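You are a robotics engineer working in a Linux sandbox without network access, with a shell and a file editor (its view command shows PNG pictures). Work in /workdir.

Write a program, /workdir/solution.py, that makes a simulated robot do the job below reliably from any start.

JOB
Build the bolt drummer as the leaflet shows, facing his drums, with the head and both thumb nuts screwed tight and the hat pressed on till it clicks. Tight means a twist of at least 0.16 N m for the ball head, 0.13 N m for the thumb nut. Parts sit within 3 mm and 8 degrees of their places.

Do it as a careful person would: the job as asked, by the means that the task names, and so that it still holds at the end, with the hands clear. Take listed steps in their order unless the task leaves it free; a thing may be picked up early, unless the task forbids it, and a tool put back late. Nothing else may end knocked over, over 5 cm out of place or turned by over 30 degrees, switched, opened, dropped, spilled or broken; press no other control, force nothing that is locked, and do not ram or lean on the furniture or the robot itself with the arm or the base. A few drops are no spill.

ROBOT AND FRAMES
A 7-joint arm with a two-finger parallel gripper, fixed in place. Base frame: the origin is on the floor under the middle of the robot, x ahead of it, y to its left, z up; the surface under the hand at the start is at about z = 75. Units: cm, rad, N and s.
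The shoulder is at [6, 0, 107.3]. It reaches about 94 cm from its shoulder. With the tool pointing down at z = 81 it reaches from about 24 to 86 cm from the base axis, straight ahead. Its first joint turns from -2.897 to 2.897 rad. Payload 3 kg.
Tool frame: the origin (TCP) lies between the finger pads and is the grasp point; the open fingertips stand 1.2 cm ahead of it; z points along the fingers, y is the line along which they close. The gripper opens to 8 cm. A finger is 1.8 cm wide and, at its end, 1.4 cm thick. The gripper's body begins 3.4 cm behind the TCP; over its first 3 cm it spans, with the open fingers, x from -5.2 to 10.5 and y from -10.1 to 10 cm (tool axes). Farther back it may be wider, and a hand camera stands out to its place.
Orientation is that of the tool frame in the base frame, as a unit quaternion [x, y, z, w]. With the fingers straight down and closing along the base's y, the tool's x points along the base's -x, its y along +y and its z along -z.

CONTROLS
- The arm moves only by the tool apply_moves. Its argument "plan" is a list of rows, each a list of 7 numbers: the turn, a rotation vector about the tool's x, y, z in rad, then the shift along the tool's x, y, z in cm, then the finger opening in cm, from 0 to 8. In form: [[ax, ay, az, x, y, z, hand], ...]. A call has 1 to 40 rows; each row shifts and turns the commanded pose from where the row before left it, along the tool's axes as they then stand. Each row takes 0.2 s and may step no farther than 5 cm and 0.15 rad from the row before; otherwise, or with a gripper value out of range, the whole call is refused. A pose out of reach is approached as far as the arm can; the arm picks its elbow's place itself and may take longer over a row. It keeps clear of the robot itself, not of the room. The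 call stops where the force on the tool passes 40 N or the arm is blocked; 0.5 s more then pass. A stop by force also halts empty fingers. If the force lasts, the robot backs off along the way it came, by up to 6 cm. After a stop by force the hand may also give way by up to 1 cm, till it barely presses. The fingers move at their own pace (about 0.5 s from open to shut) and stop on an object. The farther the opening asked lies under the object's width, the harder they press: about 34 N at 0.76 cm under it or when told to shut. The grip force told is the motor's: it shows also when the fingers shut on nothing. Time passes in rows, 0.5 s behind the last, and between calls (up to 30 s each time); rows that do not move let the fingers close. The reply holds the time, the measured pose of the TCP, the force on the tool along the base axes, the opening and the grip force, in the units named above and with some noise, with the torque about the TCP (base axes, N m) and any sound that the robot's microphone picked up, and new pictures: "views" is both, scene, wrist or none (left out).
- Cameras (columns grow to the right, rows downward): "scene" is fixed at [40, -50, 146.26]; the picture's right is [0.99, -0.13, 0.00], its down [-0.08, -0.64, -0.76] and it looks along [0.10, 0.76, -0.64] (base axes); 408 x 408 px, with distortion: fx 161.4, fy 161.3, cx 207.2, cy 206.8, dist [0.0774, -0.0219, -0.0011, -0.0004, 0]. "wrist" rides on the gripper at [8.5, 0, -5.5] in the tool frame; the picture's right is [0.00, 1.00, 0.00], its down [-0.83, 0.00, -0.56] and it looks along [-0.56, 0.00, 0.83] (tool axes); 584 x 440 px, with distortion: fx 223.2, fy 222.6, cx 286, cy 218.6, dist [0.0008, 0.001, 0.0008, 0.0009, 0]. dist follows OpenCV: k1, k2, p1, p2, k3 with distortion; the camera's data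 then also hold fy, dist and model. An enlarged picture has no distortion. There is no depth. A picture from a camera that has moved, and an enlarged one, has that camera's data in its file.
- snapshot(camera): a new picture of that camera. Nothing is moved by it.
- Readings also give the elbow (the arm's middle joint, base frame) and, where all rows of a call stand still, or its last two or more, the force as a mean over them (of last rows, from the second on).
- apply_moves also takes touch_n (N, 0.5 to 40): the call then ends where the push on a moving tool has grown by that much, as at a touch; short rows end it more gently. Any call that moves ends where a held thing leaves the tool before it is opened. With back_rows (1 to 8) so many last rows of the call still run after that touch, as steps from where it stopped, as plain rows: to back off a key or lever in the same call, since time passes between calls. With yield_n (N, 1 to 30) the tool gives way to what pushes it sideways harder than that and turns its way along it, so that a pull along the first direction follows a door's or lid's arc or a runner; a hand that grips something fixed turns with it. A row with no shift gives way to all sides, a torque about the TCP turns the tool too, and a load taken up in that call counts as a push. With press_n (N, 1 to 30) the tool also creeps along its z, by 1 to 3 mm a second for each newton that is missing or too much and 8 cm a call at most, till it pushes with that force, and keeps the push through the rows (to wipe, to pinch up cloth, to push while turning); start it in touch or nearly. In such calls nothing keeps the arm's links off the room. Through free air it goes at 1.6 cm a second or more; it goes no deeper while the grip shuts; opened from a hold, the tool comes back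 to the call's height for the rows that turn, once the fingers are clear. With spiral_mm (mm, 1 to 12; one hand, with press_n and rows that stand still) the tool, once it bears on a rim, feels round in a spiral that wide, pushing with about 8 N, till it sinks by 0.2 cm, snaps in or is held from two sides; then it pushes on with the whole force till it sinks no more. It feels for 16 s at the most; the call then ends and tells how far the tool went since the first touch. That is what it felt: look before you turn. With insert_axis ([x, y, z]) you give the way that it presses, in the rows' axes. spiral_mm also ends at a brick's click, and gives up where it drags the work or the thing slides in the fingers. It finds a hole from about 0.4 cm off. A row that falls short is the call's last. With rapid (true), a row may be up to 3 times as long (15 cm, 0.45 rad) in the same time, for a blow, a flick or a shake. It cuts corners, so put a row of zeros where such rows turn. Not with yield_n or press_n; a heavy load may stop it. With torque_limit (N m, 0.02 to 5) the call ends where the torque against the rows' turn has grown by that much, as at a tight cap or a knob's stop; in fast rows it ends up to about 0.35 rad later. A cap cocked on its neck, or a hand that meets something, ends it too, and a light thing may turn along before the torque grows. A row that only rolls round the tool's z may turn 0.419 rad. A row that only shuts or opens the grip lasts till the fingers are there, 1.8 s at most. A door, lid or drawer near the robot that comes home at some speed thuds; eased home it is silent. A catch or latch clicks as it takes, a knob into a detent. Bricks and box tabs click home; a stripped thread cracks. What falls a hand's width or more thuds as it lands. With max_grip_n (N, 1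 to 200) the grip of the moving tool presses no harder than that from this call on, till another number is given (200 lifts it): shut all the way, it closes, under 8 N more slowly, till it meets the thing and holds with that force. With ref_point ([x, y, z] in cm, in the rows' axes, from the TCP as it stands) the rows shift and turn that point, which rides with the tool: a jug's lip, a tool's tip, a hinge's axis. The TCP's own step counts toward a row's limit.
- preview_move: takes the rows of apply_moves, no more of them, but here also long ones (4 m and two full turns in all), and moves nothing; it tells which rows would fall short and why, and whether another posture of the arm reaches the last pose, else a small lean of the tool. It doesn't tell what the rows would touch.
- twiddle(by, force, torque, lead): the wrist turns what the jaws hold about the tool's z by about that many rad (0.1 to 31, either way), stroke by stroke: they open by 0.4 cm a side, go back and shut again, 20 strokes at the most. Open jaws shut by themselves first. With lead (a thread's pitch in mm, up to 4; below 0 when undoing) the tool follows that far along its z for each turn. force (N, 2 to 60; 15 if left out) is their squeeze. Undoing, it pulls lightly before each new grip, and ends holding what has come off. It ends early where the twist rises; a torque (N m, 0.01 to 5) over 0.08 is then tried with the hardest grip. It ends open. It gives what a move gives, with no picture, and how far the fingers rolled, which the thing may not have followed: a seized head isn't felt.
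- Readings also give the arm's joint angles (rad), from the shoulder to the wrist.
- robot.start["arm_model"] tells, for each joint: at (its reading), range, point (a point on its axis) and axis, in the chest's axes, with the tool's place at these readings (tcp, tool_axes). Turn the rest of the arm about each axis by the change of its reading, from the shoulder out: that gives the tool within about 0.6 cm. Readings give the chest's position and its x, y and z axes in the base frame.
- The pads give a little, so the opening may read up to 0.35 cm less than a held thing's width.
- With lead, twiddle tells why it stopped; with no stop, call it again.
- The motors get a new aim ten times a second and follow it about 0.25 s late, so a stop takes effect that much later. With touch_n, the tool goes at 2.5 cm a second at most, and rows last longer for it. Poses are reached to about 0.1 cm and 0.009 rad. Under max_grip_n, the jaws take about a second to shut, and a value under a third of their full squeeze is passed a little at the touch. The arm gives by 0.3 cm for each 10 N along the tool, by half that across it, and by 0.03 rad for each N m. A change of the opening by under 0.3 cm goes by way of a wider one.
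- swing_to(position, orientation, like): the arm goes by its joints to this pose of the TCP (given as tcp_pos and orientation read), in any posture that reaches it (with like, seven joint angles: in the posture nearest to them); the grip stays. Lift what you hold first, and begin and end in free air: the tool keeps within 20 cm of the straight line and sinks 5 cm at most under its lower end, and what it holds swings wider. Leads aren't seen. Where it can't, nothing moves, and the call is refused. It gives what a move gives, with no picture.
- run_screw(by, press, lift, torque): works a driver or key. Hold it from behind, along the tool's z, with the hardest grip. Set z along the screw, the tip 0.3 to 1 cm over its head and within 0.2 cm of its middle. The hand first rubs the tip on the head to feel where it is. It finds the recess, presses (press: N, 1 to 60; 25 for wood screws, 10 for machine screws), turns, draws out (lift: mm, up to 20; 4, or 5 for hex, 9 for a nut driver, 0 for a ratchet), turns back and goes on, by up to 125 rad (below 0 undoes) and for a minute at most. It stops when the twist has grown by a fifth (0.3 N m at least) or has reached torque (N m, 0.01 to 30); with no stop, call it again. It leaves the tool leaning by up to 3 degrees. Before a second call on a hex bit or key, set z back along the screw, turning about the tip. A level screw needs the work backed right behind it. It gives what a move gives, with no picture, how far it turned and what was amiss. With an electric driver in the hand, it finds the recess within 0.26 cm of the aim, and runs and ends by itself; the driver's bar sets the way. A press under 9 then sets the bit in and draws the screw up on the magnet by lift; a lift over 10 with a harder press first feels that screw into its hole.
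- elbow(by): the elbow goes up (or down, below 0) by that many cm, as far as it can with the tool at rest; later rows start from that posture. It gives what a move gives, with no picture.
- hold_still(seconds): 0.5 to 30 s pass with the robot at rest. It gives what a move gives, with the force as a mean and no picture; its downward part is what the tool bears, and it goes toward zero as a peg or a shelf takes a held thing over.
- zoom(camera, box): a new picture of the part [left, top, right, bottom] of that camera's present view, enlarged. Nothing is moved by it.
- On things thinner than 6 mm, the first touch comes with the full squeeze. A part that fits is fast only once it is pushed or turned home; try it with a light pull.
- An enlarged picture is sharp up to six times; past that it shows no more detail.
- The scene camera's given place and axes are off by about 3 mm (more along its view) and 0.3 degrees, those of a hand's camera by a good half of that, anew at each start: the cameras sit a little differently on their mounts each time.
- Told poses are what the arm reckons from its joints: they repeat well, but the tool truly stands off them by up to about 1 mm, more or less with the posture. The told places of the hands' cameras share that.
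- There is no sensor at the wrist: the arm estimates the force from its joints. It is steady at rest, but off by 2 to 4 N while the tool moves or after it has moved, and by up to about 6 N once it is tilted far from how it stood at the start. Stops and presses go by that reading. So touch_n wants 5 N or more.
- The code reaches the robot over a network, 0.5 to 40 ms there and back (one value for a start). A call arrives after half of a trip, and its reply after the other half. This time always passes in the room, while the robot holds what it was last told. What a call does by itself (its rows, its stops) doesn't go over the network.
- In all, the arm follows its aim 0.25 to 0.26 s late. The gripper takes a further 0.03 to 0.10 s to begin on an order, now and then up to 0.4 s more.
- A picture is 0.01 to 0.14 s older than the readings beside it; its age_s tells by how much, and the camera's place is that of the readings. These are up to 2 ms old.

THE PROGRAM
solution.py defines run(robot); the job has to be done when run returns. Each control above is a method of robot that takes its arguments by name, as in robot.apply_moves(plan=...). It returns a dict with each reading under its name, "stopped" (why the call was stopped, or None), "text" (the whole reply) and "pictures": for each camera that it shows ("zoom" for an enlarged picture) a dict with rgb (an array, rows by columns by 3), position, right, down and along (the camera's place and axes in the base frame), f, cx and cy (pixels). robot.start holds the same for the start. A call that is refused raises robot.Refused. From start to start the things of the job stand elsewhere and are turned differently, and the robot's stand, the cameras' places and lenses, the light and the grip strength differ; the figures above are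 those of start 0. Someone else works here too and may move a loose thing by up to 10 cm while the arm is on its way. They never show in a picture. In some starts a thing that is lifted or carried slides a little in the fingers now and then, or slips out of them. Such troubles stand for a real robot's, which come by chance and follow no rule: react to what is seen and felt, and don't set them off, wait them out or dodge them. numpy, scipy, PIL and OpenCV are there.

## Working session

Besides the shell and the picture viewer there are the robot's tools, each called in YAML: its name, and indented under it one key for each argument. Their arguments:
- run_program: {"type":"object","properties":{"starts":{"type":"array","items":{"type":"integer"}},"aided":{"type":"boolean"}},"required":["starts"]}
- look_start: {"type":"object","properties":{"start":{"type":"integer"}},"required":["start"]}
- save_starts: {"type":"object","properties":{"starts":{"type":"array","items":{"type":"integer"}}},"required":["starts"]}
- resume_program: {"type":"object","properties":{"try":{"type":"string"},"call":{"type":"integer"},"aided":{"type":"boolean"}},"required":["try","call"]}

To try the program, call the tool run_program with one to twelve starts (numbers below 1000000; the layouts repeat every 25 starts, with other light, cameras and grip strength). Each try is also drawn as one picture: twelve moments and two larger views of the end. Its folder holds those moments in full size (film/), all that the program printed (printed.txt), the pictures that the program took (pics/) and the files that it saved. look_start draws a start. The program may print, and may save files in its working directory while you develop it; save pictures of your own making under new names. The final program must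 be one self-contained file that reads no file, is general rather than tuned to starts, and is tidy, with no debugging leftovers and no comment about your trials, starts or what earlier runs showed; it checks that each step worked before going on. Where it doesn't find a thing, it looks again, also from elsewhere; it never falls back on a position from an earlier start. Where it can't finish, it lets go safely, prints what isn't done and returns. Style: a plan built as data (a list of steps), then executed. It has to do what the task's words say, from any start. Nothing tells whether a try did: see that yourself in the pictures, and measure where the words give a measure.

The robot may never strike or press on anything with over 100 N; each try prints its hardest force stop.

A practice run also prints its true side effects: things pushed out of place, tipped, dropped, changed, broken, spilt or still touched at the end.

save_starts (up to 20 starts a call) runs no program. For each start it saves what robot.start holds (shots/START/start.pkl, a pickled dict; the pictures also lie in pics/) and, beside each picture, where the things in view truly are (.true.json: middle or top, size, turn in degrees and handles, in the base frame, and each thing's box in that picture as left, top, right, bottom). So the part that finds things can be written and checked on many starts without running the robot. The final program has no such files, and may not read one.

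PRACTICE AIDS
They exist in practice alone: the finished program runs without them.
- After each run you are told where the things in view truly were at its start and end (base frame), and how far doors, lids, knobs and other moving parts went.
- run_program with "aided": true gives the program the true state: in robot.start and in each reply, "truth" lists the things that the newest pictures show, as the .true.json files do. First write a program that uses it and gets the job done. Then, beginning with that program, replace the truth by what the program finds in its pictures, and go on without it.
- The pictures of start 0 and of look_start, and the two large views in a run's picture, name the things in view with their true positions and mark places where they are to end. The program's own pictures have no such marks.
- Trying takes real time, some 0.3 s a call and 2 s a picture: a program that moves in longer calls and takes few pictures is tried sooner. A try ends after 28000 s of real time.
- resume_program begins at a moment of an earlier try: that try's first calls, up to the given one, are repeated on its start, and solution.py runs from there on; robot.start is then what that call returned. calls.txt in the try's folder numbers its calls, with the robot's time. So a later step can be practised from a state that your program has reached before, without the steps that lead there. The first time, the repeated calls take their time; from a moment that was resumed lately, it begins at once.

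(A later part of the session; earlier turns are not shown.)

```bash
cd /workdir && cat src/a_head.py src/g_arm.py src/h_bench.py
```

```text
"""Builds the bolt drummer. Lengths are in cm, angles in rad, poses are 4 x 4 matrices."""
from collections import Counter
from contextlib import contextmanager, suppress
from dataclasses import dataclass
from functools import cache, cached_property
from itertools import cycle, groupby, product, takewhile
from typing import NamedTuple

import cv2
import numpy as np
from scipy.optimize import linear_sum_assignment
from scipy.sparse import csr_matrix
from scipy.sparse.csgraph import dijkstra
from scipy.spatial import ConvexHull, KDTree
from scipy.spatial.transform import Rotation

X, Y, Z = np.eye(3)
deg = np.radians


# ---------------------------------------------------------------- poses

def shift(x=0.0, y=0.0, z=0.0):
    pose = np.eye(4)
    pose[:3, 3] = x, y, z
    return pose


def turn(vector):
    """The pose that turns by a rotation vector."""
    pose = np.eye(4)
    pose[:3, :3] = cv2.Rodrigues(np.asarray(vector, float))[0]
    return pose


def frame(x, y, z, origin):
    pose = np.eye(4)
    pose[:3] = np.stack([x, y, z, origin], 1)
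    return pose


def inverse(pose):
    return frame(*pose[:3, :3], -pose[:3, 3] @ pose[:3, :3])


def carry(pose, points):
    return np.asarray(points, float) @ pose[:3, :3].T + pose[:3, 3]


def placed(pose, origin):
    """The same orientation at another place."""
    return frame(*pose[:3, :3].T, origin)


def turn_between(a, b):
    """The rotation vector from pose a to pose b, in a's axes."""
    return Rotation.from_matrix(a[:3, :3].T @ b[:3, :3]).as_rotvec()


def length(v):
    return np.sqrt(np.sum(np.square(v), axis=-1))


def unit(v):
    return v / np.maximum(length(v), 1e-9)[..., None]


def angle(a, b):
    return float(np.arccos(np.clip(unit(a) @ unit(b), -1, 1)))


def wrap(a):
    return (a + np.pi) % (2 * np.pi) - np.pi


def aligning(a, b):
    """The shortest turn that takes direction a to direction b."""
    axis = np.cross(a, b)
    if length(axis) < 1e-6:
        axis = np.cross(a, X if abs(a[0]) < 0.9 else Y)
    return turn(unit(axis) * angle(a, b))


def downward(heading, origin, lean=0.0):
    """The tool pointing down, its camera looking toward heading; lean lifts the fingers that way."""
    return shift(*origin) @ turn(Z * heading) @ turn(Y * (np.pi - lean))


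def corners(x, y, z):
    return np.array([(a, b, c) for a in x for b in y for c in z], float)


# ---------------------------------------------------------------- the arm

class Setback(Exception):
    """Something did not go as planned; the step can be taken up anew."""


class Failure(Exception):
    """The job can't go on."""


class Arm:
    """Moves the tool and takes pictures, reckoning in the frame of origin."""

    def __init__(self, robot):
        self.robot, self.reading = robot, dict(robot.start)
        self.origin, self.correction, self.opening, self.clicked = np.eye(4), np.eye(4), 8.0, False
        self.lens = robot.snapshot(camera="wrist")["pictures"]["wrist"]
        self.mount = inverse(self.tool) @ told_pose(self.lens)

    def call(self, control, **arguments):
        try:
            reply = getattr(self.robot, control)(**arguments)
        except self.robot.Refused as refusal:
            raise Setback(str(refusal)) from refusal
        self.reading.update(reply)
        self.clicked |= any(line.startswith("heard") and ("snap" in line or "click" in line)
                            for line in reply["text"].splitlines())
        return reply

    @property
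    def tool(self):
        axes = Rotation.from_quat(self.reading["orientation"]).as_matrix().T
        return inverse(self.origin) @ frame(*axes, self.reading["tcp_pos"])

    @property
    def shoulder(self):
        return carry(inverse(self.origin), np.add(self.reading["chest position"], SHOULDER))

    @property
    def width(self):
        return self.reading["grip_width"]

    @property
    def shut(self):
        """Whether the fingers have closed on nothing."""
        return self.width < 0.06

    @property
    def emptied(self):
        """Whether the fingers have lost what they held."""
        return self.shut or "left the tool" in (self.reading.get("stopped") or "")

    @property
    def fingers(self):
        return fingers(round(self.width, 1)), self.tool

    def strain(self, tools):
        return Posture(np.asarray(tools), self.shoulder).strain

    def rows(self, start, end, pace):
        """A straight way from one pose to another."""
        way, rotation = end[:3, 3] - start[:3, 3], turn_between(start, end)
        count = int(max(1, np.ceil(length(way) / pace), np.ceil(length(rotation) / 0.14)))
        return [[*rotation / count, *way @ (start @ turn(rotation * i / count))[:3, :3] / count, self.opening]
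                for i in range(count)]

    def rest(self, count=1):
        return [[0.0] * 6 + [self.opening]] * int(count)

    def run_rows(self, rows, **options):
        """Tells whether all rows ran without a stop."""
        for first in range(0, len(rows), 40):
            if self.call("apply_moves", plan=np.array(rows[first:first + 40]).tolist(), **options)["stopped"]:
                return False
        return True

    def move(self, *poses, pace=4.5):
        """Goes through some poses in free air."""
        poses, rows = [self.tool, *poses], []
        for a, b in zip(poses, poses[1:]):
            upright = length((b - a)[:2, 3]) < 0.3 < abs(b[2, 3] - a[2, 3])
            rows += self.rest(upright and bool(rows)) + self.rows(a, b, pace) + self.rest(upright)
        if not self.run_rows(rows + self.rest(not upright)):
            raise Setback(self.reading["stopped"])

    def settle(self, pose):
        """Takes up the small rest of the way to a pose."""
        for _ in range(4):
            if length(self.tool[:3, 3] - pose[:3, 3]) < 0.05 and length(turn_between(self.tool, pose)) < 0.008:
                return
            self.move(pose)
        if length(self.tool[:3, 3] - pose[:3, 3]) > 0.2 or length(turn_between(self.tool, pose)) > 0.03:
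            raise Setback("the arm falls short of its aim")

    def feel(self, pose, pace):
        """Goes slowly to a pose, and tells whether it got there without meeting anything."""
        for _ in range(6):
            before = self.tool[:3, 3]
            if self.run_rows(self.rows(self.tool, pose, pace), touch_n=7):
                return True
            if length(self.tool[:3, 3] - before) < 0.15 or self.emptied:
                break
        return False

    def rise(self, height, pace=2.0):
        self.move(shift(z=height) @ self.tool, pace=pace)

    def travel(self, goal, room, load=()):
        """Goes to a pose over the things in the room; load are blocks that ride on the tool."""
        poses = way_between(self.tool, goal, self.shoulder)
        ends, opening = (poses[0][2, 3], goal[2, 3]), max(self.opening, self.width)
        poses = [shift(z=min(ends) - pose[2, 3]) @ pose for pose in poses]
        needed = min(ends) + np.array([max(room.headroom(pose, opening, 1.2), room.rise(pose, load, 1.5)) for pose in poses])
        needed[[0, -1]] = np.maximum(needed[[0, -1]], ends)
        spacing = length((poses[1] - poses[0])[:2, 3]) + 8 * length(turn_between(poses[0], poses[1]))
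        apart = np.abs(np.subtract.outer(*[np.arange(len(poses))] * 2))
        heights = (needed - 0.5 * spacing * np.maximum(apart - 1, 0)).max(1)
        poses = [shift(z=height - pose[2, 3]) @ pose for pose, height in zip(poses, heights)]
        self.move(*poses, pace=3.0 if load else 4.8)
        if length(self.tool[:3, 3] - poses[-1][:3, 3]) > 1.0 or length(turn_between(self.tool, goal)) > 0.08:
            raise Setback("the arm falls short of its aim")
        if heights[-1] > goal[2, 3] + 0.1:
            self.move(goal, pace=3.0)

    @property
    def crooked(self):
        """Whether the elbow has strayed from over the way to the wrist."""
        way = Posture(self.tool, self.shoulder).wrist - self.shoulder
        aside = unit(np.cross(Z, way)) @ (carry(inverse(self.origin), self.reading["elbow"]) - self.shoulder)
        return abs(aside) > 8 or abs(self.reading["joint angles"][2]) > 1.3

    def straighten(self):
        """Goes to a place high over the desk's near side, in a posture with the elbow up."""
        self.rise(max(103 - self.tool[2, 3], 0), pace=4.0)
        out = unit(-self.shoulder * (1, 1, 0))
        home = downward(np.arctan2(out[1], out[0]), (*(self.shoulder + 48 * out)[:2], 104))
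        self.move(*way_between(self.tool, home, self.shoulder))
        home = self.origin @ home
        self.call("swing_to", position=home[:3, 3].tolist(),
                  orientation=Rotation.from_matrix(home[:3, :3]).as_quat().tolist(),
                  like=[float(np.arctan2(-home[1, 0], -home[0, 0])), 0, 0, 2.3, 0, 0.9, 0])

    def grip(self, opening, **options):
        self.opening = float(np.clip(opening, 0, 8))
        self.run_rows(self.rest(2), **options)

    def camera(self, tool):
        return View(self.lens, tool @ self.mount @ self.correction)

    def look(self, points):
        """A picture by the wrist camera, enlarged so as to hold these points."""
        camera = self.camera(self.tool)
        pixels, whole = camera.project(points), camera.size / 2
        low, high = np.clip(pixels.min(0), 0, 2 * whole), np.clip(pixels.max(0), 0, 2 * whole)
        half = np.clip(((high - low) / 2 / whole).max(), 1 / 6, 1) * whole
        middle = np.clip((low + high) / 2, half, 2 * whole - half)
        reply = self.robot.zoom(camera="wrist", box=[*map(float, middle - half), *map(float, middle + half)])
        return self.view(reply["pictures"]["zoom"], [self.fingers])

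    def view(self, picture, covers=()):
        return View(picture, inverse(self.origin) @ told_pose(picture) @ self.correction, covers)

    def calibrate(self):
        """Finds how the wrist camera truly sits from where it sees the open fingers; tells whether it did."""
        tool, pads = self.tool, pad_edges(self.width)
        views = [self.look(carry(tool, [(0.3, side * (self.width / 2 + 0.5), -0.2)])) for side in (-1, 1)]
        views, camera = [self.view(view.picture) for view in views], views[0].pose
        seen = sweep(pads, [tool], views, camera[:3, :3].T * [[0.6], [0.6], [0.9]], 0.08)
        match = fit(pads, seen, views, loose(0.001, 0.25, camera), 0.1, pivot=camera[:3, 3])
        if match.support > 0.5:
            self.correction = self.correction @ inverse(camera) @ tool @ inverse(match.pose) @ camera
        return match.support > 0.5


# ---------------------------------------------------------------- keeping track of the parts

AHEAD = deg(90)
WHOLE_DESK, WIDER_DESK = ((-47, 35), (FRONT, 21.5)), ((-60, 45), (FRONT, 23))
PLINTH_MIDDLE = np.array([0.0, 7, 0])
PATCHES = np.array(list(product((0.0, -25, 25, -45), (10, -10), (0,))))  # middles
STATIONS = [((-10, -2.5, 101.5), (10, -2.5, 101.5)),  # pairs of places to look at a patch from
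            ((7, -9, 98), (-7, 3, 98)),
            ((-9, -9, 97), (6, 4, 99))]


def about(point, radius):
    return point + corners((-radius, radius), (-radius, radius), (-0.6 * radius, 0.6 * radius))


def levelled(pose):
    """The level frame that puts the plinth where this pose of the board does."""
    yaw = turn(Z * np.arctan2(pose[1, 0], pose[0, 0]))
    return shift(*carry(pose, PLINTH.centre) - carry(yaw, PLINTH.centre)) @ yaw


def camera_turn(views, places):
    """How the camera is turned on its mount, from the places where views from several sides put one point."""
    slopes = np.array([view.pose[:3, :3] @ np.cross(np.eye(3), carry(inverse(view.pose), place)).T
                       for view, place in zip(views, places)])
    slopes, errors = (slopes - slopes.mean(0)).reshape(-1, 3), (np.mean(places, 0) - places).ravel()
    return turn(np.linalg.solve(slopes.T @ slopes + 100 * np.eye(3), slopes.T @ errors))


class Bench:
    """What lies loose, what is built, and the looking that finds it out."""

    def __init__(self, arm, names):
        self.arm, self.names, self.loose, self.built, self.mistaken = arm, names, [], [], []
        self.viewpoints = cycle(STATIONS)

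    def bodies(self, without=None):
        return [part.body for part in self.loose + self.built if part is not without]

    def room(self, without=None):
        return Room(self.bodies(without))

    @property
    def unbuilt(self):
        return Counter(self.names) - Counter(part.name for part in self.built)

    @property
    def missing(self):
        return list((self.unbuilt - Counter(part.name for part in self.loose)).elements())

    def strike_off(self, part):
        self.loose.remove(part)
        self.mistaken.append(part)

    def doubt(self, part):
        """Strikes a part off, unless it was seen for certain."""
        if not part.certain:
            self.strike_off(part)

    def enter(self, part):
        """Lists a part as loose; where that is one too many, the least likely other goes, and its place is told."""
        others = sorted((other for other in self.loose if other.name == part.name), key=lambda other: other.worth)
        self.loose.append(part)
        if len(others) >= self.unbuilt[part.name]:
            self.strike_off(others[0])
            return others[0].middle

    def find_board(self):
        """Puts the arm's origin on the board, and calibrates the camera."""
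        arm = self.arm
        scene = arm.robot.start["pictures"]["scene"]
        views = [View(picture, told_pose(picture)) for picture in (scene, arm.lens)]
        for azimuth in (0, 0.9, -0.9, None):
            if (board := board_in(views)) is not None:
                break
            if azimuth is None:
                raise Failure("the board is not to be seen")
            arm.move(*way_between(arm.tool, turn(Z * azimuth) @ downward(0, (50, 0, 115)), arm.shoulder))
            views.append(arm.look(about(arm.tool[:3, 3], 100)))
        arm.origin = board
        arm.straighten()
        if not any(self.measure_board(np.array([0, -5, rise])) for rise in (0, -3, 3)):
            raise Failure("the board can't be measured")

    def measure_board(self, middle):
        """Looks at the board from four places to settle its pose and the camera's; tells whether that held up."""
        arm, whole, close = self.arm, [], []
        for station in self.stations(middle, [(-12, -7, 101), (12, -7, 101), (12, 7, 98), (-12, 7, 98)]):
            self.visit(station)
            whole += [arm.look(BASE.cloud)] if len(whole) < 2 else []
            close.append(arm.look(about(PLINTH.centre, 9)))
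        if (board := board_in(whole)) is None:
            return False
        board = fit(BASE, board, whole, loose((0.002, 0.002, 0.03), (0.6, 0.6, 0.2)), 1.2).pose
        places = [carry(fit(PLINTH, board, [view], loose(0.004, 0.3), 0.5).pose, PLINTH.centre) for view in close]
        arm.correction = arm.correction @ camera_turn(close, places)
        if not arm.calibrate():
            return False
        views = [arm.view(view.picture) for view in whole + close]
        match = fit(BASE, board, views, loose((0.002, 0.002, 0.02), 0.4), 0.8)
        arm.origin = arm.origin @ levelled(match.pose)
        return match.support > 0.3

    def stations(self, middle, offsets):
        """Tool poses at these offsets from a place, drawn toward the arm till it takes them with ease."""
        poses = np.array([downward(AHEAD, middle + offset) for offset in offsets])
        away = (middle - self.arm.shoulder) * (1, 1, 0)
        ways = [shift(*unit(away) * np.sign(50 - length(away)) * way) @ poses for way in range(40)]
        return min(ways, key=lambda way: max(self.arm.strain(way).max(), 0.3))

    def visit(self, station):
        """Takes the hand to a place to look from, or as near to it as the arm gets."""
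        for again in (False, True):
            if again or self.arm.crooked:
                self.arm.straighten()
            with suppress(Setback):
                return self.arm.travel(station, self.room())

    def take_stock(self):
        """Looks over the desk for all parts; once more, from elsewhere, where some were not seen."""
        for _ in range(2):
            if self.missing:
                self.survey(*WHOLE_DESK)

    def find(self, name, last_seen=None):
        """A loose part of that name; it is looked for near where it was last seen, then everywhere."""
        if last_seen is not None and name in self.missing:
            self.survey(*(np.clip(middle + np.array([-13, 13]), *span) for middle, span in zip(last_seen, WIDER_DESK)))
        if last_seen is not None and name in self.missing and by_the_plinth(last_seen):
            self.rummage(name, PLINTH_MIDDLE)
        searches = [(self.survey, *WHOLE_DESK), (self.rummage, name, PLINTH_MIDDLE), (self.survey, *WHOLE_DESK),
                    (self.mistaken.clear,), (self.survey, *WIDER_DESK), *((self.rummage, name, middle) for middle in PATCHES)]
        while not (parts := [part for part in self.loose if part.name == name]):
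            if not searches:
                raise Failure(f"the {name} is nowhere to be seen")
            search, *arguments = searches.pop(0)
            search(*arguments)
        return min(parts, key=lambda part: -part.worth if last_seen is None else length(part.middle - last_seen))

    def rummage(self, name, middle):
        """Looks over a patch from four places for a part that does not simply lie on the ground."""
        views, self.arm.opening = [], 8.0
        for station in self.stations(middle, next(self.viewpoints) + next(self.viewpoints)):
            self.visit(station)
            views.append(self.arm.look(middle + corners((-13, 13), (-10, 10), (DESK + 3,))))
        self.loose += rummaged(views, middle, name, self.bodies())[:1]

    def survey(self, x, y):
        """Looks over a patch of the desk, tile by tile, for the parts that are missing or in doubt."""
        xs, ys = (np.linspace(*span, 1 + int(np.ceil((span[1] - span[0]) / size))) for span, size in ((x, 21), (y, 15)))
        tiles = [(a, b) for row, b in enumerate(zip(ys, ys[1:])) for a in list(zip(xs, xs[1:]))[::(-1) ** row]]
        candidates = [part for part in self.loose if not part.certain
                      and x[0] < part.middle[0] < x[1] and y[0] < part.middle[1] < y[1]]
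        known = [part.body for part in self.loose + self.built if part not in candidates]
        wanted, doubted, sure = self.missing, list(candidates), []
        names = wanted + [part.name for part in doubted]
        offsets, self.arm.opening = next(self.viewpoints), 8.0
        for a, b in tiles:
            views = []
            for station in self.stations(np.array([np.mean(a), np.mean(b), 0]), offsets):
                self.visit(station)
                views.append(self.arm.look(corners((a[0] - 2.5, a[1] + 2.5), (b[0] - 2.5, b[1] + 2.5), (DESK + 2,))))
            found = recognise(views, a, b, sorted(set(names)), known + [part.body for part in sure])
            candidates += [part for part in found if not any(part.name == other.name and not part.certain
                           and length(part.middle - other.middle) < 0.5 for other in self.mistaken)]
            sure = [part for part in picked_out(candidates, names) if part.certain]
            if not Counter(wanted) - Counter(part.name for part in sure):
                break
        self.loose = [part for part in self.loose if part not in doubted] + picked_out(candidates, names)
```

```bash
cd /workdir && cat src/i_plan.py src/f_reach.py; cat dev/x_drop.py dev/x_log.py dev/t13.py
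```

```text
# ---------------------------------------------------------------- planning how to move a part

PAD_POINTS = [(0, 0.2, 0), (0, 0.5, 0.05), (0, 0.8, 0.2),  # where on a pad a part may lie: x, z and cost
              (0.3, 0.7, 0.25), (-0.3, 0.7, 0.25), (0.58, 0.88, 0.6), (-0.58, 0.88, 0.6)]
PAD_TIP_POINTS = [(0, 1.05, 1.5), (0.7, 1.02, 2), (-0.7, 1.02, 2)]  # for thin parts that lie flat
PAD_EDGE_POINTS = [(0, 0.6, 0), (0, 1.0, 0.6), (0.68, 1.0, 0.9), (-0.68, 1.0, 0.9)]
CLEARANCES = [(1.6, 0.3, 0), (1.4, 0.1, 0.3), (2.6, 0.1, 0.4),  # spare opening, distance to be kept, and cost
              (0.7, 0.1, 0.8), (0.6, 0.01, 2.5)]
LETTING_GO = 0.8  # how far the fingers open to let go
GRAZE = 0.3  # how much lower than is clear of the ground the fingertips may be sent for a pick


class Seat(NamedTuple):
    """Where a part is to be put."""
    pose: np.ndarray
    lead: float = 0.0  # how far above that it first meets its post
    slack: float = 0.0

    @property
    def drop(self):
        """How far it may slide down by itself."""
        return max(self.lead - 1.0, 0.1) + self.slack


class Grasp(NamedTuple):
    pose: np.ndarray  # of the tool as it comes, in the part's frame
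    closed: np.ndarray  # the same, once the part has settled between the fingers
    pinch: tuple  # where between the pads it is then, in the tool's frame
    width: float
    span: float  # what the fingers must go round
    cost: float
    back: float = 0.0  # how much of the way in runs along the fingers
    path: tuple = ()  # for a rough grasp, the shifts that draw the part out before it is lifted


class Picks(NamedTuple):
    """The grasps that may suit a part where it lies."""
    grasps: list
    bounds: np.ndarray  # the least that each may cost
    best: callable  # tells for an index the true cost, and the grasp at the best of the part's like sides


class Move(NamedTuple):
    cost: float
    grasp: Grasp
    seat: Seat


def grasps_at(kind, pinches, pad_points):
    grasps = []
    for middle, way, width, cost, skew in pinches:
        span = width / np.cos(skew) + 2 * abs(np.tan(skew))
        for side in (1, -1) if kind.sides == 1 else (1,):
            across = shift(*middle) @ aligning(Y, side * way)
            skewed = shift(*middle) @ turn(X * skew) @ shift(*np.negative(middle))
            for pitch, (x, z, pad_cost) in product(deg(np.arange(0, 360, 7.5)), pad_points):
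                closed = across @ turn(Y * pitch) @ shift(-x, 0, -z)
                grasps.append(Grasp(skewed @ closed, closed, (x, 0, z), width, span, cost + pad_cost))
    return grasps


@cache
def sure_grasps(kind):
    return grasps_at(kind, kind.pinches, PAD_POINTS + PAD_TIP_POINTS * (kind.height < 0.5))


@cache
def all_grasps(kind):
    return sure_grasps(kind) + grasps_at(kind, kind.handles, PAD_EDGE_POINTS)


def cheapest(bounds, cost_of, enough):
    """The least (cost, index, detail) by cost_of, trying indices in the order of lower bounds for their costs."""
    best = np.inf, None, None
    for index in np.argsort(bounds):
        if bounds[index] >= best[0] or not enough:
            break
        cost, detail = cost_of(index)
        enough -= np.isfinite(cost)
        best = (cost, index, detail) if cost < best[0] else best
    return best


class Planner:
    """Finds grasps that suit both where a part lies and where it goes; room is all but that part."""

    def __init__(self, kind, room, shoulder, shunned=()):
        self.kind, self.room, self.shoulder, self.shunned = kind, room, shoulder, shunned
        self.corners = np.vstack([block.faces.reshape(-1, 3) for block in HAND[:3]])
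        self.corners = np.vstack([np.unique(self.corners, axis=0), corners((-0.9, 0.9), (-1.5, 1.5), (1.2,))])

    def lowness(self, tools):
        """How far some tool poses must rise to be clear of the ground."""
        points = self.corners @ tools[:, :3, :3].transpose(0, 2, 1) + tools[:, None, :3, 3]
        return (ground_under(points) + 0.1 - points[..., 2]).max(-1, initial=0)

    def bounds(self, tools, drop=GRAZE):
        """The least that some tool poses cost: for their lean, the arm's strain and their height over the ground."""
        lean, bounds = np.arccos(np.clip(-tools[..., 2, 2], -1, 1)), np.full(tools.shape[:-2], np.inf)
        tools, fair = tools[lean < deg(65)], lean < deg(65)
        costs = Posture(tools, self.shoulder).strain + (lean[fair] / 0.6) ** 2
        bounds[fair] = np.where(self.lowness(tools) > drop, np.inf, costs)
        return bounds

    def repeats(self, tool):
        """How often about this pose has been tried in vain."""
        return sum(np.abs(other - tool).max() < 0.4 for other in self.shunned)

    def pick_cost(self, tool, grasp, room):
        """What a pick costs for its tightness, and the opening to come down with."""
        cost = 1.5 * self.repeats(tool)
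        if (low := self.lowness(tool[None])[0]) > 0:
            cost, tool = cost + 2 + 3 * low, shift(z=low + 0.01) @ tool
        if not (room.touches(tool, fingers(round(grasp.span + 0.3, 1)).solids, 0.08)
                or self.room.touches(tool, fingers(round(grasp.width - 0.1, 1)).solids, 0.05)):
            for spare, margin, tightness in CLEARANCES:
                opening = min(grasp.span + spare, 8)
                if (grasp.span + spare <= 8.2 and room.headroom(tool @ shift(z=-grasp.back), opening, margin) <= 0
                        and not (grasp.back and room.in_hand(tool, opening, margin))):
                    return cost + tightness, opening
        return np.inf, None

    def opening(self, part, grasp):
        """The opening to come down with for a grasp; None where it can't be taken."""
        tool = part.pose @ grasp.pose
        if np.isfinite(self.bounds(tool[None])[0]):
            return self.pick_cost(tool, grasp, self.room.plus(part.body))[1]

    def put_cost(self, tool, width, seat):
        """What putting a part costs for how far above its seat the hand must stop, and that height."""
        height = self.room.headroom(tool, width + LETTING_GO, 0.12)
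        if height <= seat.drop:
            height = max(height, self.room.rise(tool, fingers(round(width, 1)).solids, 0.12))
        return (height * (0.3 if self.kind.sides else 0.12) if height <= seat.drop else np.inf), height

    def best_put(self, tools, bounds, width, seat):
        def cost_of(i):
            cost, height = self.put_cost(tools[i], width, seat)
            return bounds[i] + cost, height
        return cheapest(bounds, cost_of, 5)

    def put(self, held, width, seat, near=None):
        """For a part held so: the cost, its pose on the seat and the height to let go at. Near is a tool pose to keep to."""
        poses = seat.pose @ self.kind.alike
        tools = poses @ inverse(held)
        bounds = self.bounds(tools, seat.drop)
        if near is not None:
            bounds += 3 * np.minimum(np.abs(tools - near)[:, :3, :3].max((1, 2)), 0.3)
        cost, index, height = self.best_put(tools, bounds, width, seat)
        return cost, None if index is None else poses[index], height

    def options(self, pose, tools, drop=GRAZE):
        """Some tool poses in the part's frame (rows), on a part in all its like poses (columns), and their bounds."""
        tools = (pose @ self.kind.alike)[None] @ np.reshape(tools, (-1, 1, 4, 4))
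        return tools, self.bounds(tools, drop)

    def picks(self, pose, grasps):
        tools, bounds = self.options(pose, [grasp.pose for grasp in grasps])
        bounds += np.array([[grasp.cost] for grasp in grasps])
        fair, room = np.flatnonzero(np.isfinite(bounds).any(1)), self.room.plus((self.kind.shape, pose))

        @cache
        def best(index):
            g = fair[index]
            cost, i, _ = cheapest(bounds[g], lambda i: (bounds[g, i] + self.pick_cost(tools[g, i], grasps[g], room)[0], 0), 5)
            alike = self.kind.alike[i or 0]
            return cost, grasps[g]._replace(pose=alike @ grasps[g].pose, closed=alike @ grasps[g].closed)

        return Picks([grasps[g] for g in fair], bounds[fair].min(1), best)

    def floor(self, picks, seat):
        """The least that a move with one of some picks to a seat may cost."""
        bounds = self.options(seat.pose, [grasp.closed for grasp in picks.grasps], seat.drop)[1]
        return (picks.bounds + bounds.min(1)).min(initial=np.inf)

    def move(self, picks, seat):
        """The best move with one of some picks straight to a seat, or None."""
        tools, bounds = self.options(seat.pose, [grasp.closed for grasp in picks.grasps], seat.drop)

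        def cost_of(g):
            putting = self.best_put(tools[g], bounds[g], picks.grasps[g].width, seat)[0]
            picking, grasp = picks.best(g) if np.isfinite(putting) else (np.inf, None)
            return picking + putting, grasp

        cost, _, grasp = cheapest(picks.bounds + bounds.min(1), cost_of, 25)
        return grasp and Move(cost, grasp, seat)

    def free_spots(self):
        """Some places on the board with room for the part, the best first."""
        grid = np.stack(np.meshgrid(np.arange(-30, 31, 1.5), np.arange(-11, 12, 1.5), [BOARD]), -1).reshape(-1, 3)
        free = np.minimum(KDTree(self.room.points[:, :2]).query(grid[:, :2])[0], PLATE_BLOCK.distance(grid + 0.5 * Z))
        worth = np.where(free > self.kind.shape.radius + 1, np.minimum(free, 7), -np.inf)
        worth -= np.abs(length((grid - self.shoulder)[:, :2]) - 62) / 6
        spots = []
        for _ in range(3):
            spots.append(grid[worth.argmax()])
            worth[length(grid - spots[-1]) < 10] -= 10
        return spots

    def stops(self, downs, slack=0.0):
        """Seats on free places for the part with one of some directions down."""
        return [Seat(shift(*spot) @ posture, slack=slack) for spot in self.free_spots()
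                for postures in map(self.kind.postures, downs) for posture in postures[::1 + len(postures) // 14]]

    def detour(self, picks, seat):
        """The best first move of two that take the part to a seat by way of a free place, at the cost of both."""
        stops = self.stops(self.kind.stands or self.kind.rests[:2])
        onward = [self.picks(stop.pose, sure_grasps(self.kind)) for stop in stops]

        def cost_of(i):
            first = self.move(picks, stops[i])
            second = first and self.move(onward[i], seat)
            return (first.cost + second.cost, first) if second else (np.inf, None)

        floors = np.array([self.floor(picks, stop) + self.floor(again, seat) for stop, again in zip(stops, onward)])
        cost, _, first = cheapest(floors, cost_of, 3)
        return first and first._replace(cost=cost)

    def toppling(self, picks, down, slack):
        """The best move that lets the part go on a free place, just over the board, with that direction down."""
        stops = self.stops([down], slack)

        def cost_of(i):
            move = self.move(picks, stops[i])
            return move.cost if move else np.inf, move

        return cheapest([self.floor(picks, stop) for stop in stops], cost_of, 3)[2]

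    def plan(self, pose, seat):
        """The next move to make with a part that is to go to a seat, or None."""
        direct = self.move(self.picks(pose, sure_grasps(self.kind)), seat)
        if direct and direct.cost < 6:
            return direct
        picks = self.picks(pose, all_grasps(self.kind))
        detour = self.detour(picks, seat)
        if direct or detour:
            return detour if not direct or detour and detour.cost + 1 < direct.cost else direct
        return next(filter(None, (self.toppling(picks, down, slack) for slack in (2.5, 5) for down in self.kind.tips)), None)


# ---------------------------------------------------------------- what the arm can reach

SHOULDER = (6.0, 0.0, 0.0)  # from the chest
UPPER_ARM, FOREARM, WRIST_BACK, WRIST_ASIDE, FOREARM_BEND = 32.66, 39.28, 20.7, 8.8, deg(12.1)


def dot(a, b):
    return (a * b).sum(-1)


class Posture:
    """How the arm stands, with its elbow up, at each of some tool poses."""

    def __init__(self, tools, shoulder):
        x, z, tip = tools[..., :3, 0], tools[..., :3, 2], tools[..., :3, 3]
        aside = unit((tip - shoulder) * (1, 1, 0))
        for _ in range(6):
            self.wrist = tip - WRIST_BACK * z - WRIST_ASIDE * aside
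            self.span, way = length(self.wrist - shoulder), unit(self.wrist - shoulder)
            left = unit(np.cross(Z, way))
            cosine = (FOREARM ** 2 + self.span ** 2 - UPPER_ARM ** 2) / (2 * FOREARM * self.span)
            dip = (np.arccos(np.clip(cosine, -1, 1)) + FOREARM_BEND)[..., None]
            self.forearm = np.cos(dip) * way - np.sin(dip) * np.cross(way, left)
            aside = unit(self.forearm - dot(self.forearm, z)[..., None] * z)
        self.hinge = np.cross(aside, z)
        self.bend = np.arccos(np.clip(dot(self.forearm, z), -1, 1))
        self.swivel = np.arccos(np.clip(dot(self.hinge, left), -1, 1))
        self.roll = wrap(np.arctan2(dot(np.cross(x, aside), z), -dot(x, aside)) + 0.78) - 0.78

    @property
    def strain(self):
        """How awkward it is; infinite where the arm can't take it or would touch the room."""
        nearness = np.stack([(self.span - 67) / 4.8, (38 - self.span) / 12, (0.6 - self.bend) / 0.4,
                             (self.swivel - 1.1) / 0.85, (self.roll - 1.2) / 0.8, (-2.75 - self.roll) / 0.8])
        strain = (1.3 * np.maximum(nearness, 0) ** 2 + 100 * np.maximum(nearness - 0.75, 0) ** 2).sum(0)
        links = np.stack([self.wrist + 7 * self.hinge, self.wrist - 7 * self.hinge, self.wrist - 14 * self.forearm])
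        gap = np.min([block.distance(links).min(0) for block in NEIGHBOURS] + [links[..., 2].min(0) - 78], 0)
        return np.where((nearness.max(0) < 1) & (gap > 7), strain, np.inf)


def way_between(a, b, shoulder):
    """Tool poses from a to b that turn the wrist the way that stays within its range."""
    def split(pose):
        lean = aligning(-Z, pose[:3, 2])
        x = (inverse(lean) @ pose)[:3, 0]
        roll = Posture(pose, shoulder).roll
        return cv2.Rodrigues(lean[:3, :3])[0][:, 0], roll + wrap(azimuth(pose[:3, 3]) - np.arctan2(-x[1], -x[0]) - roll)

    def azimuth(point):
        return np.arctan2(point[1] - shoulder[1], point[0] - shoulder[0])

    (lean_a, roll_a), (lean_b, roll_b) = split(a), split(b)
    count = 2 + int(max(length(b[:3, 3] - a[:3, 3]) / 4, (abs(roll_b - roll_a) + length(lean_a) + length(lean_b)) / 0.12))
    for straightening in (0, 1):
        poses = []
        for t in np.linspace(0, 1, count):
            point = (1 - t) * a[:3, 3] + t * b[:3, 3]
            lean = ((1 - t) * lean_a + t * lean_b) * (1 - straightening * np.sin(np.pi * t))
            poses.append(shift(*point) @ turn(lean) @ downward(azimuth(point) - (1 - t) * roll_a - t * roll_b, (0, 0, 0)))
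        if np.isfinite(Posture(np.array(poses), shoulder).strain).all():
            break
    return poses


# ---------------------------------------------------------------- keeping clear

def rise_past(planes, points):
    """How far a convex body must rise to leave all of some points behind it."""
    up = np.where(np.abs(planes[:, 2]) < 1e-6, 1e-6, planes[:, 2])
    crossings = (points @ planes[:, :3].T + planes[:, 3]) / up
    enters, leaves = crossings[:, up > 0].max(1), crossings[:, up < 0].min(1)
    return leaves[enters < leaves].max(initial=-np.inf)


class Room:
    """The things that the hand keeps clear of: the fixed ones and the given bodies."""

    def __init__(self, bodies):
        self.points = np.vstack([carry(pose, shape.cloud) for shape, pose in FITTINGS + bodies])

    def plus(self, body):
        room = Room([body])
        room.points = np.vstack([self.points, carry(body[1], body[0].cloud)])
        return room

    def near(self, corners, margin):
        low, high = corners.min(0) - margin, corners.max(0) + margin
        x, y, z = self.points.T
        return self.points[(z > low[2]) & (x > low[0]) & (x < high[0]) & (y > low[1]) & (y < high[1])]

    def rise(self, tool, blocks, margin):
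        """How far some blocks that ride on the tool must rise to be clear, there and all the way up."""
        needed = 0.0
        for block in blocks:
            rim, normals = carry(tool, block.rim), block.planes[:, :3] @ tool[:3, :3].T
            planes = np.column_stack([normals, block.planes[:, 3] - normals @ tool[:3, 3] - margin])
            needed = max(needed, rise_past(planes, self.near(rim, margin)),
                         (ground_under(rim, margin) + margin - rim[:, 2]).max())
            for neighbour in NEIGHBOURS:
                if neighbour.distance(rim).min() < margin:
                    needed = max(needed, rise_past(neighbour.planes * (1, 1, -1, 1) - (0, 0, 0, margin), rim * (1, 1, -1)))
        return needed

    def headroom(self, tool, opening, margin=0.1):
        """How far the hand must rise to be clear; its body keeps more distance than its fingers."""
        return max(self.rise(tool, fingers(round(opening, 1)).solids, margin), self.rise(tool, HAND, margin + 0.2))

    def hides(self, point, camera):
        """Whether a camera misses a point, or sees it behind something that stands apart from it."""
        sight = Rod(point + 4 * unit(camera.eye - point), camera.eye, 0.4)
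        return bool(not camera.shows(point, 20) or sight.distance(self.points).min() < 0)

    def touches(self, tool, blocks, margin):
        back = inverse(tool)
        return any(block.distance(carry(back, self.near(carry(tool, block.rim), margin))).min(initial=np.inf) < margin
                   for block in blocks)

    def in_hand(self, tool, opening, margin=0.1):
        """Whether something reaches into the hand."""
        return self.touches(tool, fingers(round(opening, 1)).solids, margin) or self.touches(tool, HAND, margin + 0.2)
_RNG=[None]; _DROP=[False]; _DEAD=set(); _TS=[0]
def _truth(s,label):
    a=s.arm; _CUR[0],c=None,_CUR[0]
    r=a.robot.r.snapshot(camera='scene'); o=a.origin; yaw=np.degrees(np.arctan2(o[1,0],o[0,0])); _N[0]+=1
    r2=a.robot.r.snapshot(camera='wrist'); _N[0]+=1; seen=[]
    for t in (r.get('truth') or [])+(r2.get('truth') or []):
        p=carry(inverse(o),t['centre'])
        if (t['name'].endswith(c) or by_the_plinth(p)) and not any(n==t['name'] and length(p-q)<.2 for n,q,_ in seen): seen.append((t['name'],p,f"{t['name']} {p.round(1)} t{t.get('tilt')} y{(t.get('yaw',0)-yaw+180)%360-180:.0f}"))
    note(label,'|'.join(x for n,_,x in seen if n.endswith(c))); note('   others','|'.join(x for n,_,x in seen if not n.endswith(c))); _CUR[0]=c
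_lt=Handler.look_twice
def _look_twice(s,near,points):
    if time.time()-_TS[0]>700: raise Failure('too long')
    if s.hold and _DROP[0] and by_the_plinth(near[:3,3]):
        _DROP[0]=False; rng=_RNG[0]; room=s.bench.room(); u=rng.random(); kind='over' if u<.2 else 'near' if u<.6 else 'any'
        goal=near
        if kind=='near': goal=shift(z=3)@near@shift(*np.array(SIDESTEPS[rng.integers(4)])*rng.uniform(.3,1))
        if kind=='any': goal=shift(rng.uniform(-10,10)-near[0,3],rng.uniform(-2,10)-near[1,3],1)@near
        if kind!='over': goal=shift(z=max(room.headroom(goal,8,1.2),room.rise(goal,s.hold.load,1.5)))@goal
        s.arm.travel(goal,room,s.hold.load); note('DROP',kind,s.hold.name,(s.arm.tool@s.hold.pose)[:3,3].round(1)); print('DROP',kind,s.hold.name)
        s.arm.grip(s.arm.width+1.5); s.arm.run_rows(s.arm.rest(6)); _truth(s,'FELL')
        s.arm.reading['stopped']='left the tool'; raise Setback('dropped')
    return _lt(s,near,points)
Handler.look_twice=_look_twice
_sv=Bench.survey
def _survey(s,x,y):
    if _TS[0] and time.time()-_TS[0]>700: raise Failure('too long')
    return _sv(s,x,y)
Bench.survey=_survey
_wrap(Rescuer,'snatch',after=lambda s,r,t,pose:note('SNATCH',_fmt(pose),r and f'w {r[0].width:.2f} open {r[1]:.1f} back {r[0].back} lean {_lean(pose@r[0].pose)} path {np.round(r[0].path[-1],1)}',f't {t:.0f}'))
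_wrap(Handler,'rescue',after=lambda s,r,t,p:note('RESCUED'))
def _screw(s,step):
    seat,thread=step.seat,step.thread
    s.put_on(step.name,Seat(shift(z=thread.entry)@seat.pose,seat.lead-thread.entry)); s.gauge(seat,thread.entry+.3)
Builder.screw_on=_screw
PLAN[17]=on((0,8.8,88.7),88.17,'hat',action='press_on')
_do=Builder.do
def _do2(s,step):
    if _RNG[0] is None: _RNG[0]=np.random.default_rng(int(abs(s.arm.origin[0,3])*1e4))
    i=[x is step for x in PLAN].index(True); key=round(step.seat.pose[0,3])
    if time.time()-_T0>2750: raise Failure('time')
    if key in _DEAD: return
    _DROP[0]=i>=2 and _RNG[0].random()<(.3 if step.name not in('leg nut','arm nut') else .5); d=_DROP[0]; _TS[0]=time.time()
    try:
        _do(s,step)
        if d: _truth(s,'AFTER'); print('   done',round(time.time()-_TS[0]))
    except Failure as e:
        note('FAILED',e); print('   FAILED',e); _DEAD.add(key); s.recover(); _truth(s,'AFTER')
Builder.do=_do2
import pickle,time
np.set_printoptions(precision=2,suppress=True,linewidth=170,legacy='1.25')
_LOG=open('log.txt','w',buffering=1); _N=[0]
def note(*a): print('   #',*a,file=_LOG)
class Logged:
    def __init__(s,robot): s.r=robot; s.things=[]
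    def __getattr__(s,k):
        f=getattr(s.r,k)
        if k in('start','Refused'): return f
        def g(**a):
            r=f(**a); _N[0]+=1
            for t in r.get('truth') or []:
                if not any(t['name']==o['name'] and length(np.subtract(t['centre'],o['centre']))<.3 for o in s.things): s.things.append(t)
            if 'tcp_pos' in r and k not in('zoom','snapshot'):
                o=_ARM[0].origin if _ARM else np.eye(4)
                print(_N[0],k[:5],len(a.get('plan',[])),*[f'{x}={y}' for x,y in a.items() if x not in('plan','like','position','orientation')],'t',r['clock'],carry(inverse(o),r['tcp_pos']),'w',r['grip_width'],'q',np.round(r['joint angles'],1),'f',np.round(r['ft_force']),'tz',r['ft_torque'][2],(r['stopped'] or '')[:90],*[l for l in r['text'].split('\n') if 'heard' in l],file=_LOG)
            else:
                o=_ARM[0].origin if _ARM else np.eye(4); yaw=np.degrees(np.arctan2(o[1,0],o[0,0]))
                print(_N[0],k,*[f"[{t['name']} {carry(inverse(o),t['centre']).round(2)} tilt {t.get('tilt')} turn {(t.get('yaw',0)-yaw+180)%360-180:.0f}]" for t in r.get('truth') or [] if _CUR[0] is None or t['name'].endswith(_CUR[0])],file=_LOG)
            return r
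        return g
_CUR=['?']; _ARM=[]; _init=Arm.__init__
def _new(self,robot): _init(self,robot); _ARM[:]=[self]
Arm.__init__=_new
from rep2 import *
def show(name,pose,known,sh,tag):
    t=time.time(); r=Rescuer(KIT[name],Room(known),sh); line=[]
    for _ in range(3):
        if _ or tag:
            g=r.snatch(pose)
            if g: line.append('SNATCH'); break
        d=r.drag(pose)
        if not d: line.append('STUCK'); break
        pose=shift(*d.way)@pose; e=r.ease(carry(pose,KIT[name].shape.centre)); line.append(f'drag {d.way[:2].round(1)} o{d.opening} b{d.back}{d.out} lean {np.degrees(angle(d.tool[:3,2],-Z)):.0f} ease {e:.1f}')
        if e>2: break
    print(name,*line,round(time.time()-t),flush=True)
for s,k,pose in ((0,4,shift(2.4,9.5,76.62)),(6,4,shift(.95,12.78,75.62)),(3,14,shift(4.97,8.52,76.62)),(7,19,shift(-5.36,4.21,76.6)),(10,11,shift(-3.82,6.59,77.1)@turn(X*np.pi))):
    R=Rep2(s,k); show(R.name,pose,R.known,R.st['shoulder'],0)
for k,pose,sh,ok in pickle.load(open('cov1.pkl','rb')):
    if not ok and k>12: print(pose[:2,3].round(1),end=' '); show(PLAN[k].name,pose,[p.body for p in built(k)],sh,0)
```

```bash
cd /workdir && cat dev/x_trace.py | head -70; sed -n 1,140p src/c_parts.py
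```

```text
import sys
def _fmt(p): return f'{p[:3,3].round(2)} z{p[:3,2].round(2)} yaw {np.degrees(np.arctan2(p[1,0],p[0,0])):.1f}'
_fit=fit; _SAVE=[]
def fit(shape,pose,views,*a,**k):
    m=_fit(shape,pose,views,*a,**k); f=sys._getframe(1)
    while f.f_code.co_name.startswith('<'): f=f.f_back
    n=f.f_code.co_name
    if n in('measure_hold','measure_post','gauge','inspect'):
        piv=f.f_locals.get('tip',carry(pose,shape.centre))
        note(n,f'sup {m.support:.2f} proof {m.proof:.1f} d',(carry(m.pose@inverse(pose),piv)-piv).round(2),'rot',np.degrees(turn_between(pose,m.pose)).round(1),'at',_fmt(m.pose))
    return m
def _wrap(cls,name,before=None,after=None):
    g=getattr(cls,name)
    def h(self,*a,**k):
        if before: before(self,*a,**k)
        t=time.time(); r=g(self,*a,**k)
        if after: after(self,r,time.time()-t,*a,**k)
        return r
    setattr(cls,name,h)
_T0=time.time()
def _state(self,step):
    note('=====',step.name,'call',_N[0],'real',round(time.time()-_T0),'clock',self.arm.reading['clock'])
    b=self.bench; a=self.arm; _CUR[0]=step.name
    pickle.dump(dict(call=_N[0],step=[s is step for s in PLAN].index(True),origin=a.origin,corr=a.correction,opening=a.opening,shoulder=a.shoulder,loose=[(p.name,p.pose,p.support,p.proof) for p in b.loose],built=[(p.name,p.pose) for p in b.built]),open(f'state{[s is step for s in PLAN].index(True):02d}.pkl','wb'))
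_wrap(Builder,'do',before=_state)
_wrap(Bench,'survey',before=lambda s,x,y:note('survey',x,y,s.missing),after=lambda s,r,t,x,y:[note('  ',p.name,_fmt(p.pose),f'{p.support:.2f} {p.proof:.1f}') for p in s.loose]+[note('missing',s.missing,round(t))])
def _lean(T): return round(np.degrees(angle(T[:3,2],-Z)))
_wrap(Handler,'plan',after=lambda s,m,t,part,seat:note('plan',part.name,m and f'cost {m.cost:.1f} w {m.grasp.width} lean {_lean(part.pose@m.grasp.pose)} {"direct" if m.seat is seat else "DETOUR "+_fmt(m.seat.pose)}',f't {t:.1f}'))
_wrap(Handler,'inspect',before=lambda s,p,near:note('inspect',p.name,_fmt(p.pose)),after=lambda s,r,t,p,near:note('seen',_fmt(p.pose),f'sup {p.support:.2f} proof {p.proof:.1f}'))
_wrap(Handler,'seating',after=lambda s,r,t,*a:note('seating lean',_lean(r[0]),'h',round(r[1],2),r[0][:3,3].round(2)))
_wrap(Handler,'recover',before=lambda s:note('RECOVER',repr(sys.exc_info()[1])))
_wrap(Builder,'gauge',after=lambda s,r,t,seat,*a:note('GAUGE',s.part.name,r and round(r,2),np.degrees(turn_between(seat.pose,s.part.pose)).round(1)))
_wrap(Wrench,'take_up',before=lambda s,room:note('sector',round(s.angle,2)))
def _look(s,v,t,near,points):
    pickle.dump(dict(views=[(x.picture,x.pose,x.covers[0][1]) for x in v],tool=s.arm.tool,width=s.arm.width,hold=s.hold and tuple(s.hold),built=[(p.name,p.pose) for p in s.bench.built],loose=[(p.name,p.pose) for p in s.bench.loose]),open(f'look{_N[0]:04d}.pkl','wb'))
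_wrap(Handler,'look_twice',after=_look)
_call=Arm.call
def _yaws(arm):
    if 'truth' not in arm.robot.start: return ''
    P=arm.tool[:3,3]; c=arm.camera(arm.tool).project(P-Z*.6); r=arm.robot.zoom(camera='wrist',box=[float(c[0]-50),float(c[1]-45),float(c[0]+50),float(c[1]+30)])
    return [(t['name'],t.get('yaw')) for t in r['truth'] if length((carry(inverse(arm.origin),t['centre'])-P)[:2])<2.6 and t['name'] in('thumb nut','ball head','arm nut','leg nut')]
def _tcall(self,control,**a):
    if control!='twiddle': return _call(self,control,**a)
    y=_yaws(self); r=_call(self,control,**a); note('TWIDDLE',round(a['torque'],3),'STOP' if 'rose to' in r['text'] else 'no',y,'->',_yaws(self),'q3',round(r['joint angles'][2],2)); return r
Arm.call=_tcall
_wrap(Wrench,'run_down',after=lambda s,r,t,a:note('RUNDOWN q3',round(s.arm.reading['joint angles'][2],2),'off',(s.arm.tool-s.start)[:3,3].round(2)))
_wrap(Handler,'pick',after=lambda s,r,t,*a:note('picked w',s.arm.width,'force',s.arm.reading['gripper_force']))
_run=run
def run(robot):
    L=Logged(robot); _run(L)
    if 'truth' in robot.start:
        a=_ARM[0]; a.move(downward(AHEAD,(0,-3,101)))
        for x in (-8.2,0,8.2): _CUR[0]=None; a.look(about(np.array([x,7,83.]),3))
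    print('real',round(time.time()-_T0),'calls',_N[0],'clock',_ARM[0].reading['clock'])


# ---------------------------------------------------------------- the kit

UP, OVER, SIDE = (0, 0, -1), (0, 0, 1), (1, 0, 0)  # a part's direction that points down


class Pinch(NamedTuple):
    """Where the pads may take a part."""
    middle: tuple
    way: np.ndarray  # of closing
    width: float
    cost: float = 0.0
    skew: float = 0.0  # how far the part, lying on its side, turns as the fingers close


@dataclass(eq=False)
class Kind:
    """A kind of part. Its origin is the middle of its foot; its z runs up its bore."""
    shape: Shape
    pinches: list
    rests: list  # its directions that may point down when it lies loose
    handles: tuple = ()  # more pinches, good enough to move it to a better place
    stands: tuple = ()  # those that it may be put down with, where they are not its first two rests
    falls: tuple = ()  # more rests, that it only takes after a fall
    tips: tuple = (UP, (1, 0, -1.2), SIDE)  # those to let it go with so that it topples to a handier rest, the best first
    sides: int = 0  # how many turns about z look alike; 0 where it is round
    flips: bool = False  # whether it is alike either way up
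    warm: bool = False  # whether it is of brass or red
    pale_top: bool = False  # whether only the colour tells its top from its copper foot
    squeeze: float = 20.0  # the grip to carry it with

    @cached_property
    def trunk(self):
        """Points on its main body."""
        return self.shape.solids[0].skin(1)

    @cached_property
    def height(self):
        return float(self.trunk[:, 2].max())

    @cached_property
    def alike(self):
        """The turns that leave it as it was."""
        count = self.sides or 24
        turns = [turn(Z * 2 * np.pi * i / count) for i in range(count)]
        return np.array(turns + [self.flip @ t for t in turns if self.flips])

    @cached_property
    def mouth(self):
        """The height of its bore's lower end."""
        return 0.0 if self.sides else float(self.shape.skin[np.hypot(*self.shape.skin[:, :2].T) < 0.9, 2].min())

    @cached_property
    def flip(self):
        return shift(z=self.height) @ turn(X * np.pi)

    @cache
    def postures(self, down):
        """The ways it may lie with that direction down on a level ground at height 0, its body over the origin."""
        lying = aligning(np.array(down, float), -Z)
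        middle = carry(lying, Z * self.height / 2)
        lying = shift(-middle[0], -middle[1], -carry(lying, self.shape.skin)[:, 2].min()) @ lying
        repeats = self.sides if down[:2] == (0, 0) else 1 + (self.flips and down[2] == 0)
        count = int(np.ceil(min(16 * self.shape.radius, 36) / repeats)) if repeats else 1
        return [turn(Z * 2 * np.pi * i / (count * max(repeats, 1))) @ lying for i in range(count)]


def mirrored(x, y, z):
    return (x, y, z), (-x, y, z)


def sleeve(inner, outer, height, bevel, **traits):
    return Kind(Shape(tube(inner, outer, height, bevel)), [Pinch(Z * (height - min(0.45, 0.35 * height)), X, 2 * outer)],
                [UP, SIDE], [Pinch(Z * height / 2, Z, height, 1)], flips=True, **traits)


def cymbal(radius):
    shape = Shape(Lathe((0.345, 0.3), (0.7, 0.3), (radius, 0), (radius, 0.15), (0.7, 0.44), (0.345, 0.46)))
    return Kind(shape, [Pinch(Z * 0.07, X, 2 * radius)], [UP, OVER], falls=((1, 0, -1), (1, 0, 1)),
                tips=((1, 0, -0.25),), warm=True)


def leg(side):
    hip, knee, ankle = (side * np.array(p) for p in ((0.45, -0.8, 0.6), (1.4, -3.01, 0.81), (1.7, -3.33, -2.55)))
    foot = Block(side * corners((1.45, 1.98), (-4.2, -3.05), (-2.96, -2.6)))
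    return [Rod(hip, knee, 0.23), Rod(knee, ankle, 0.23), foot]


def drumming_arm(side):
    shoulder, elbow, hand, butt, tip = (side * np.array(p) for p in (
        (0.88, 0, 0.62), (2.6, -0.41, -0.99), (2.4, -2.6, -0.58), (2.24, -2.18, -0.39), (3.63, -5.14, -1.58)))
    return [Rod(shoulder, elbow, 0.195), Rod(elbow, hand, 0.195), Rod(shoulder, shoulder, 0.28),
            Rod(hand, hand, 0.31), Rod(butt, tip, 0.11)]


def limb_pinches(rods):
    """Pinches across single rods."""
    return [Pinch(rod.a + share * (rod.b - rod.a), way, 2 * rod.radius, 1.5) for rod in rods for share in (0.3, 0.75)
            for way in ring(np.zeros(3), unit(rod.b - rod.a), 1, 0.35)[0][:9]]


LEGS, ARMS = both_sides(leg), both_sides(drumming_arm)
KIT = {
    "brass sleeve": sleeve(0.345, 0.6, 2.5, 0.03, warm=True),
    "steel sleeve": sleeve(0.345, 0.6, 4.6, 0.03),
    "tall sleeve": sleeve(0.345, 0.6, 6.6, 0.03),
    "coil spring": sleeve(0.45, 0.685, 3.0, 0.07),
    "felt washer": sleeve(0.345, 0.7, 0.8, 0, warm=True, squeeze=8),
    "wide washer": Kind(Shape(tube(0.44, 1.5, 0.25, 0)), [Pinch(Z * 0.12, X, 3.0)], [UP], falls=((1, 0, -1),), flips=True),
    "small cymbal": cymbal(1.7),
    "large cymbal": cymbal(2.4),
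    "thumb nut": Kind(
        Shape(Lathe((0.335, 0), (0.84, 0), (0.89, 0.15), (0.89, 0.95), (0.84, 1.1), (0.335, 1.1))),
        [Pinch(Z * 0.7, X, 1.78)], [UP, SIDE], flips=True),
    "long nut": Kind(
        Shape(hexagon(1.7, 3.0, deg(30)), bore=nut_bore(0.44, 3.0, 0.08)),
        [Pinch(Z * 2.55, X, 1.7), Pinch(Z * 2.55, Y, 1.96, 0.5), Pinch(Z * 1.5, Y, 1.96, 0.6)],
        [UP, SIDE], [Pinch((0.4, 0, 1.5), Z, 3.0, 1 + 3 * abs(skew), skew) for skew in deg([-24, -12, 0, 12, 24])]
        + [Pinch(Z * 2.2, Y, 1.96, 1 + 3 * abs(skew), skew) for skew in deg([-31, -26, -14, 14, 26, 31])],
        sides=6, flips=True),
    "ball bearing": Kind(
        Shape(tube(0.85, 2.0, 1.2, 0.06), tube(1.2, 1.6, 1.2, 0)),
        [Pinch(Z * 0.6, X, 4.0)], [UP, SIDE], stands=(SIDE, (1, 0, 0.13)), flips=True),
    "copper drum": Kind(
        Shape(Lathe((0, 0), (1.33, 0), (1.33, 1.4), (1.39, 1.4), (1.39, 1.6), (0, 1.6))),
        [Pinch(Z * 1.1, X, 2.78)], [UP, SIDE, OVER], pale_top=True),
    "six-sided drum": Kind(
        Shape(hexagon(2.7, 1.4, deg(30)), Lathe((0, 1), (1.31, 1), (1.31, 1.6), (0, 1.6))),
        [Pinch(Z * 0.9, X, 2.7), Pinch(Z * 0.9, Y, 3.12, 0.6)], [UP, SIDE, OVER], sides=6),
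    "leg nut": Kind(
        Shape(hexagon(1.9, 1.2, deg(30)), *LEGS, bore=nut_bore(0.44, 1.2, 0.08)),
        [Pinch(Z * 0.65, X, 1.9)], [(0, 0.75, -1), UP, (0, 0.33, -1), (0, 1.1, -1), (0, -0.1, 1)],
        [Pinch((0, -3.05, 0.4), X, 3.36, 0.6), Pinch((0, -3.6, -2.78), X, 3.96, 1), *limb_pinches(LEGS[:2] + LEGS[3:5])],
        stands=((0, 0.75, -1),), falls=(*mirrored(1, 0.18, 0.1), (0, -1, 0.28)), sides=1,
        tips=((0, 1, -0.3), *mirrored(0.55, 0.5, -0.66), (0, -0.6, -1), *mirrored(1, 0.1, 0.4))),
    "arm nut": Kind(
        Shape(hexagon(1.7, 1.1), *ARMS, bore=nut_bore(0.44, 1.1, 0.08)),
        [Pinch(Z * 0.6, Y, 1.7), Pinch((0, -1.2, -0.84), X, 5.55, 0.3)],
        [(0, 1.05, -1), (0, 0.11, -1), (0, 0.5, -1), (0, -0.5, 1)],
```

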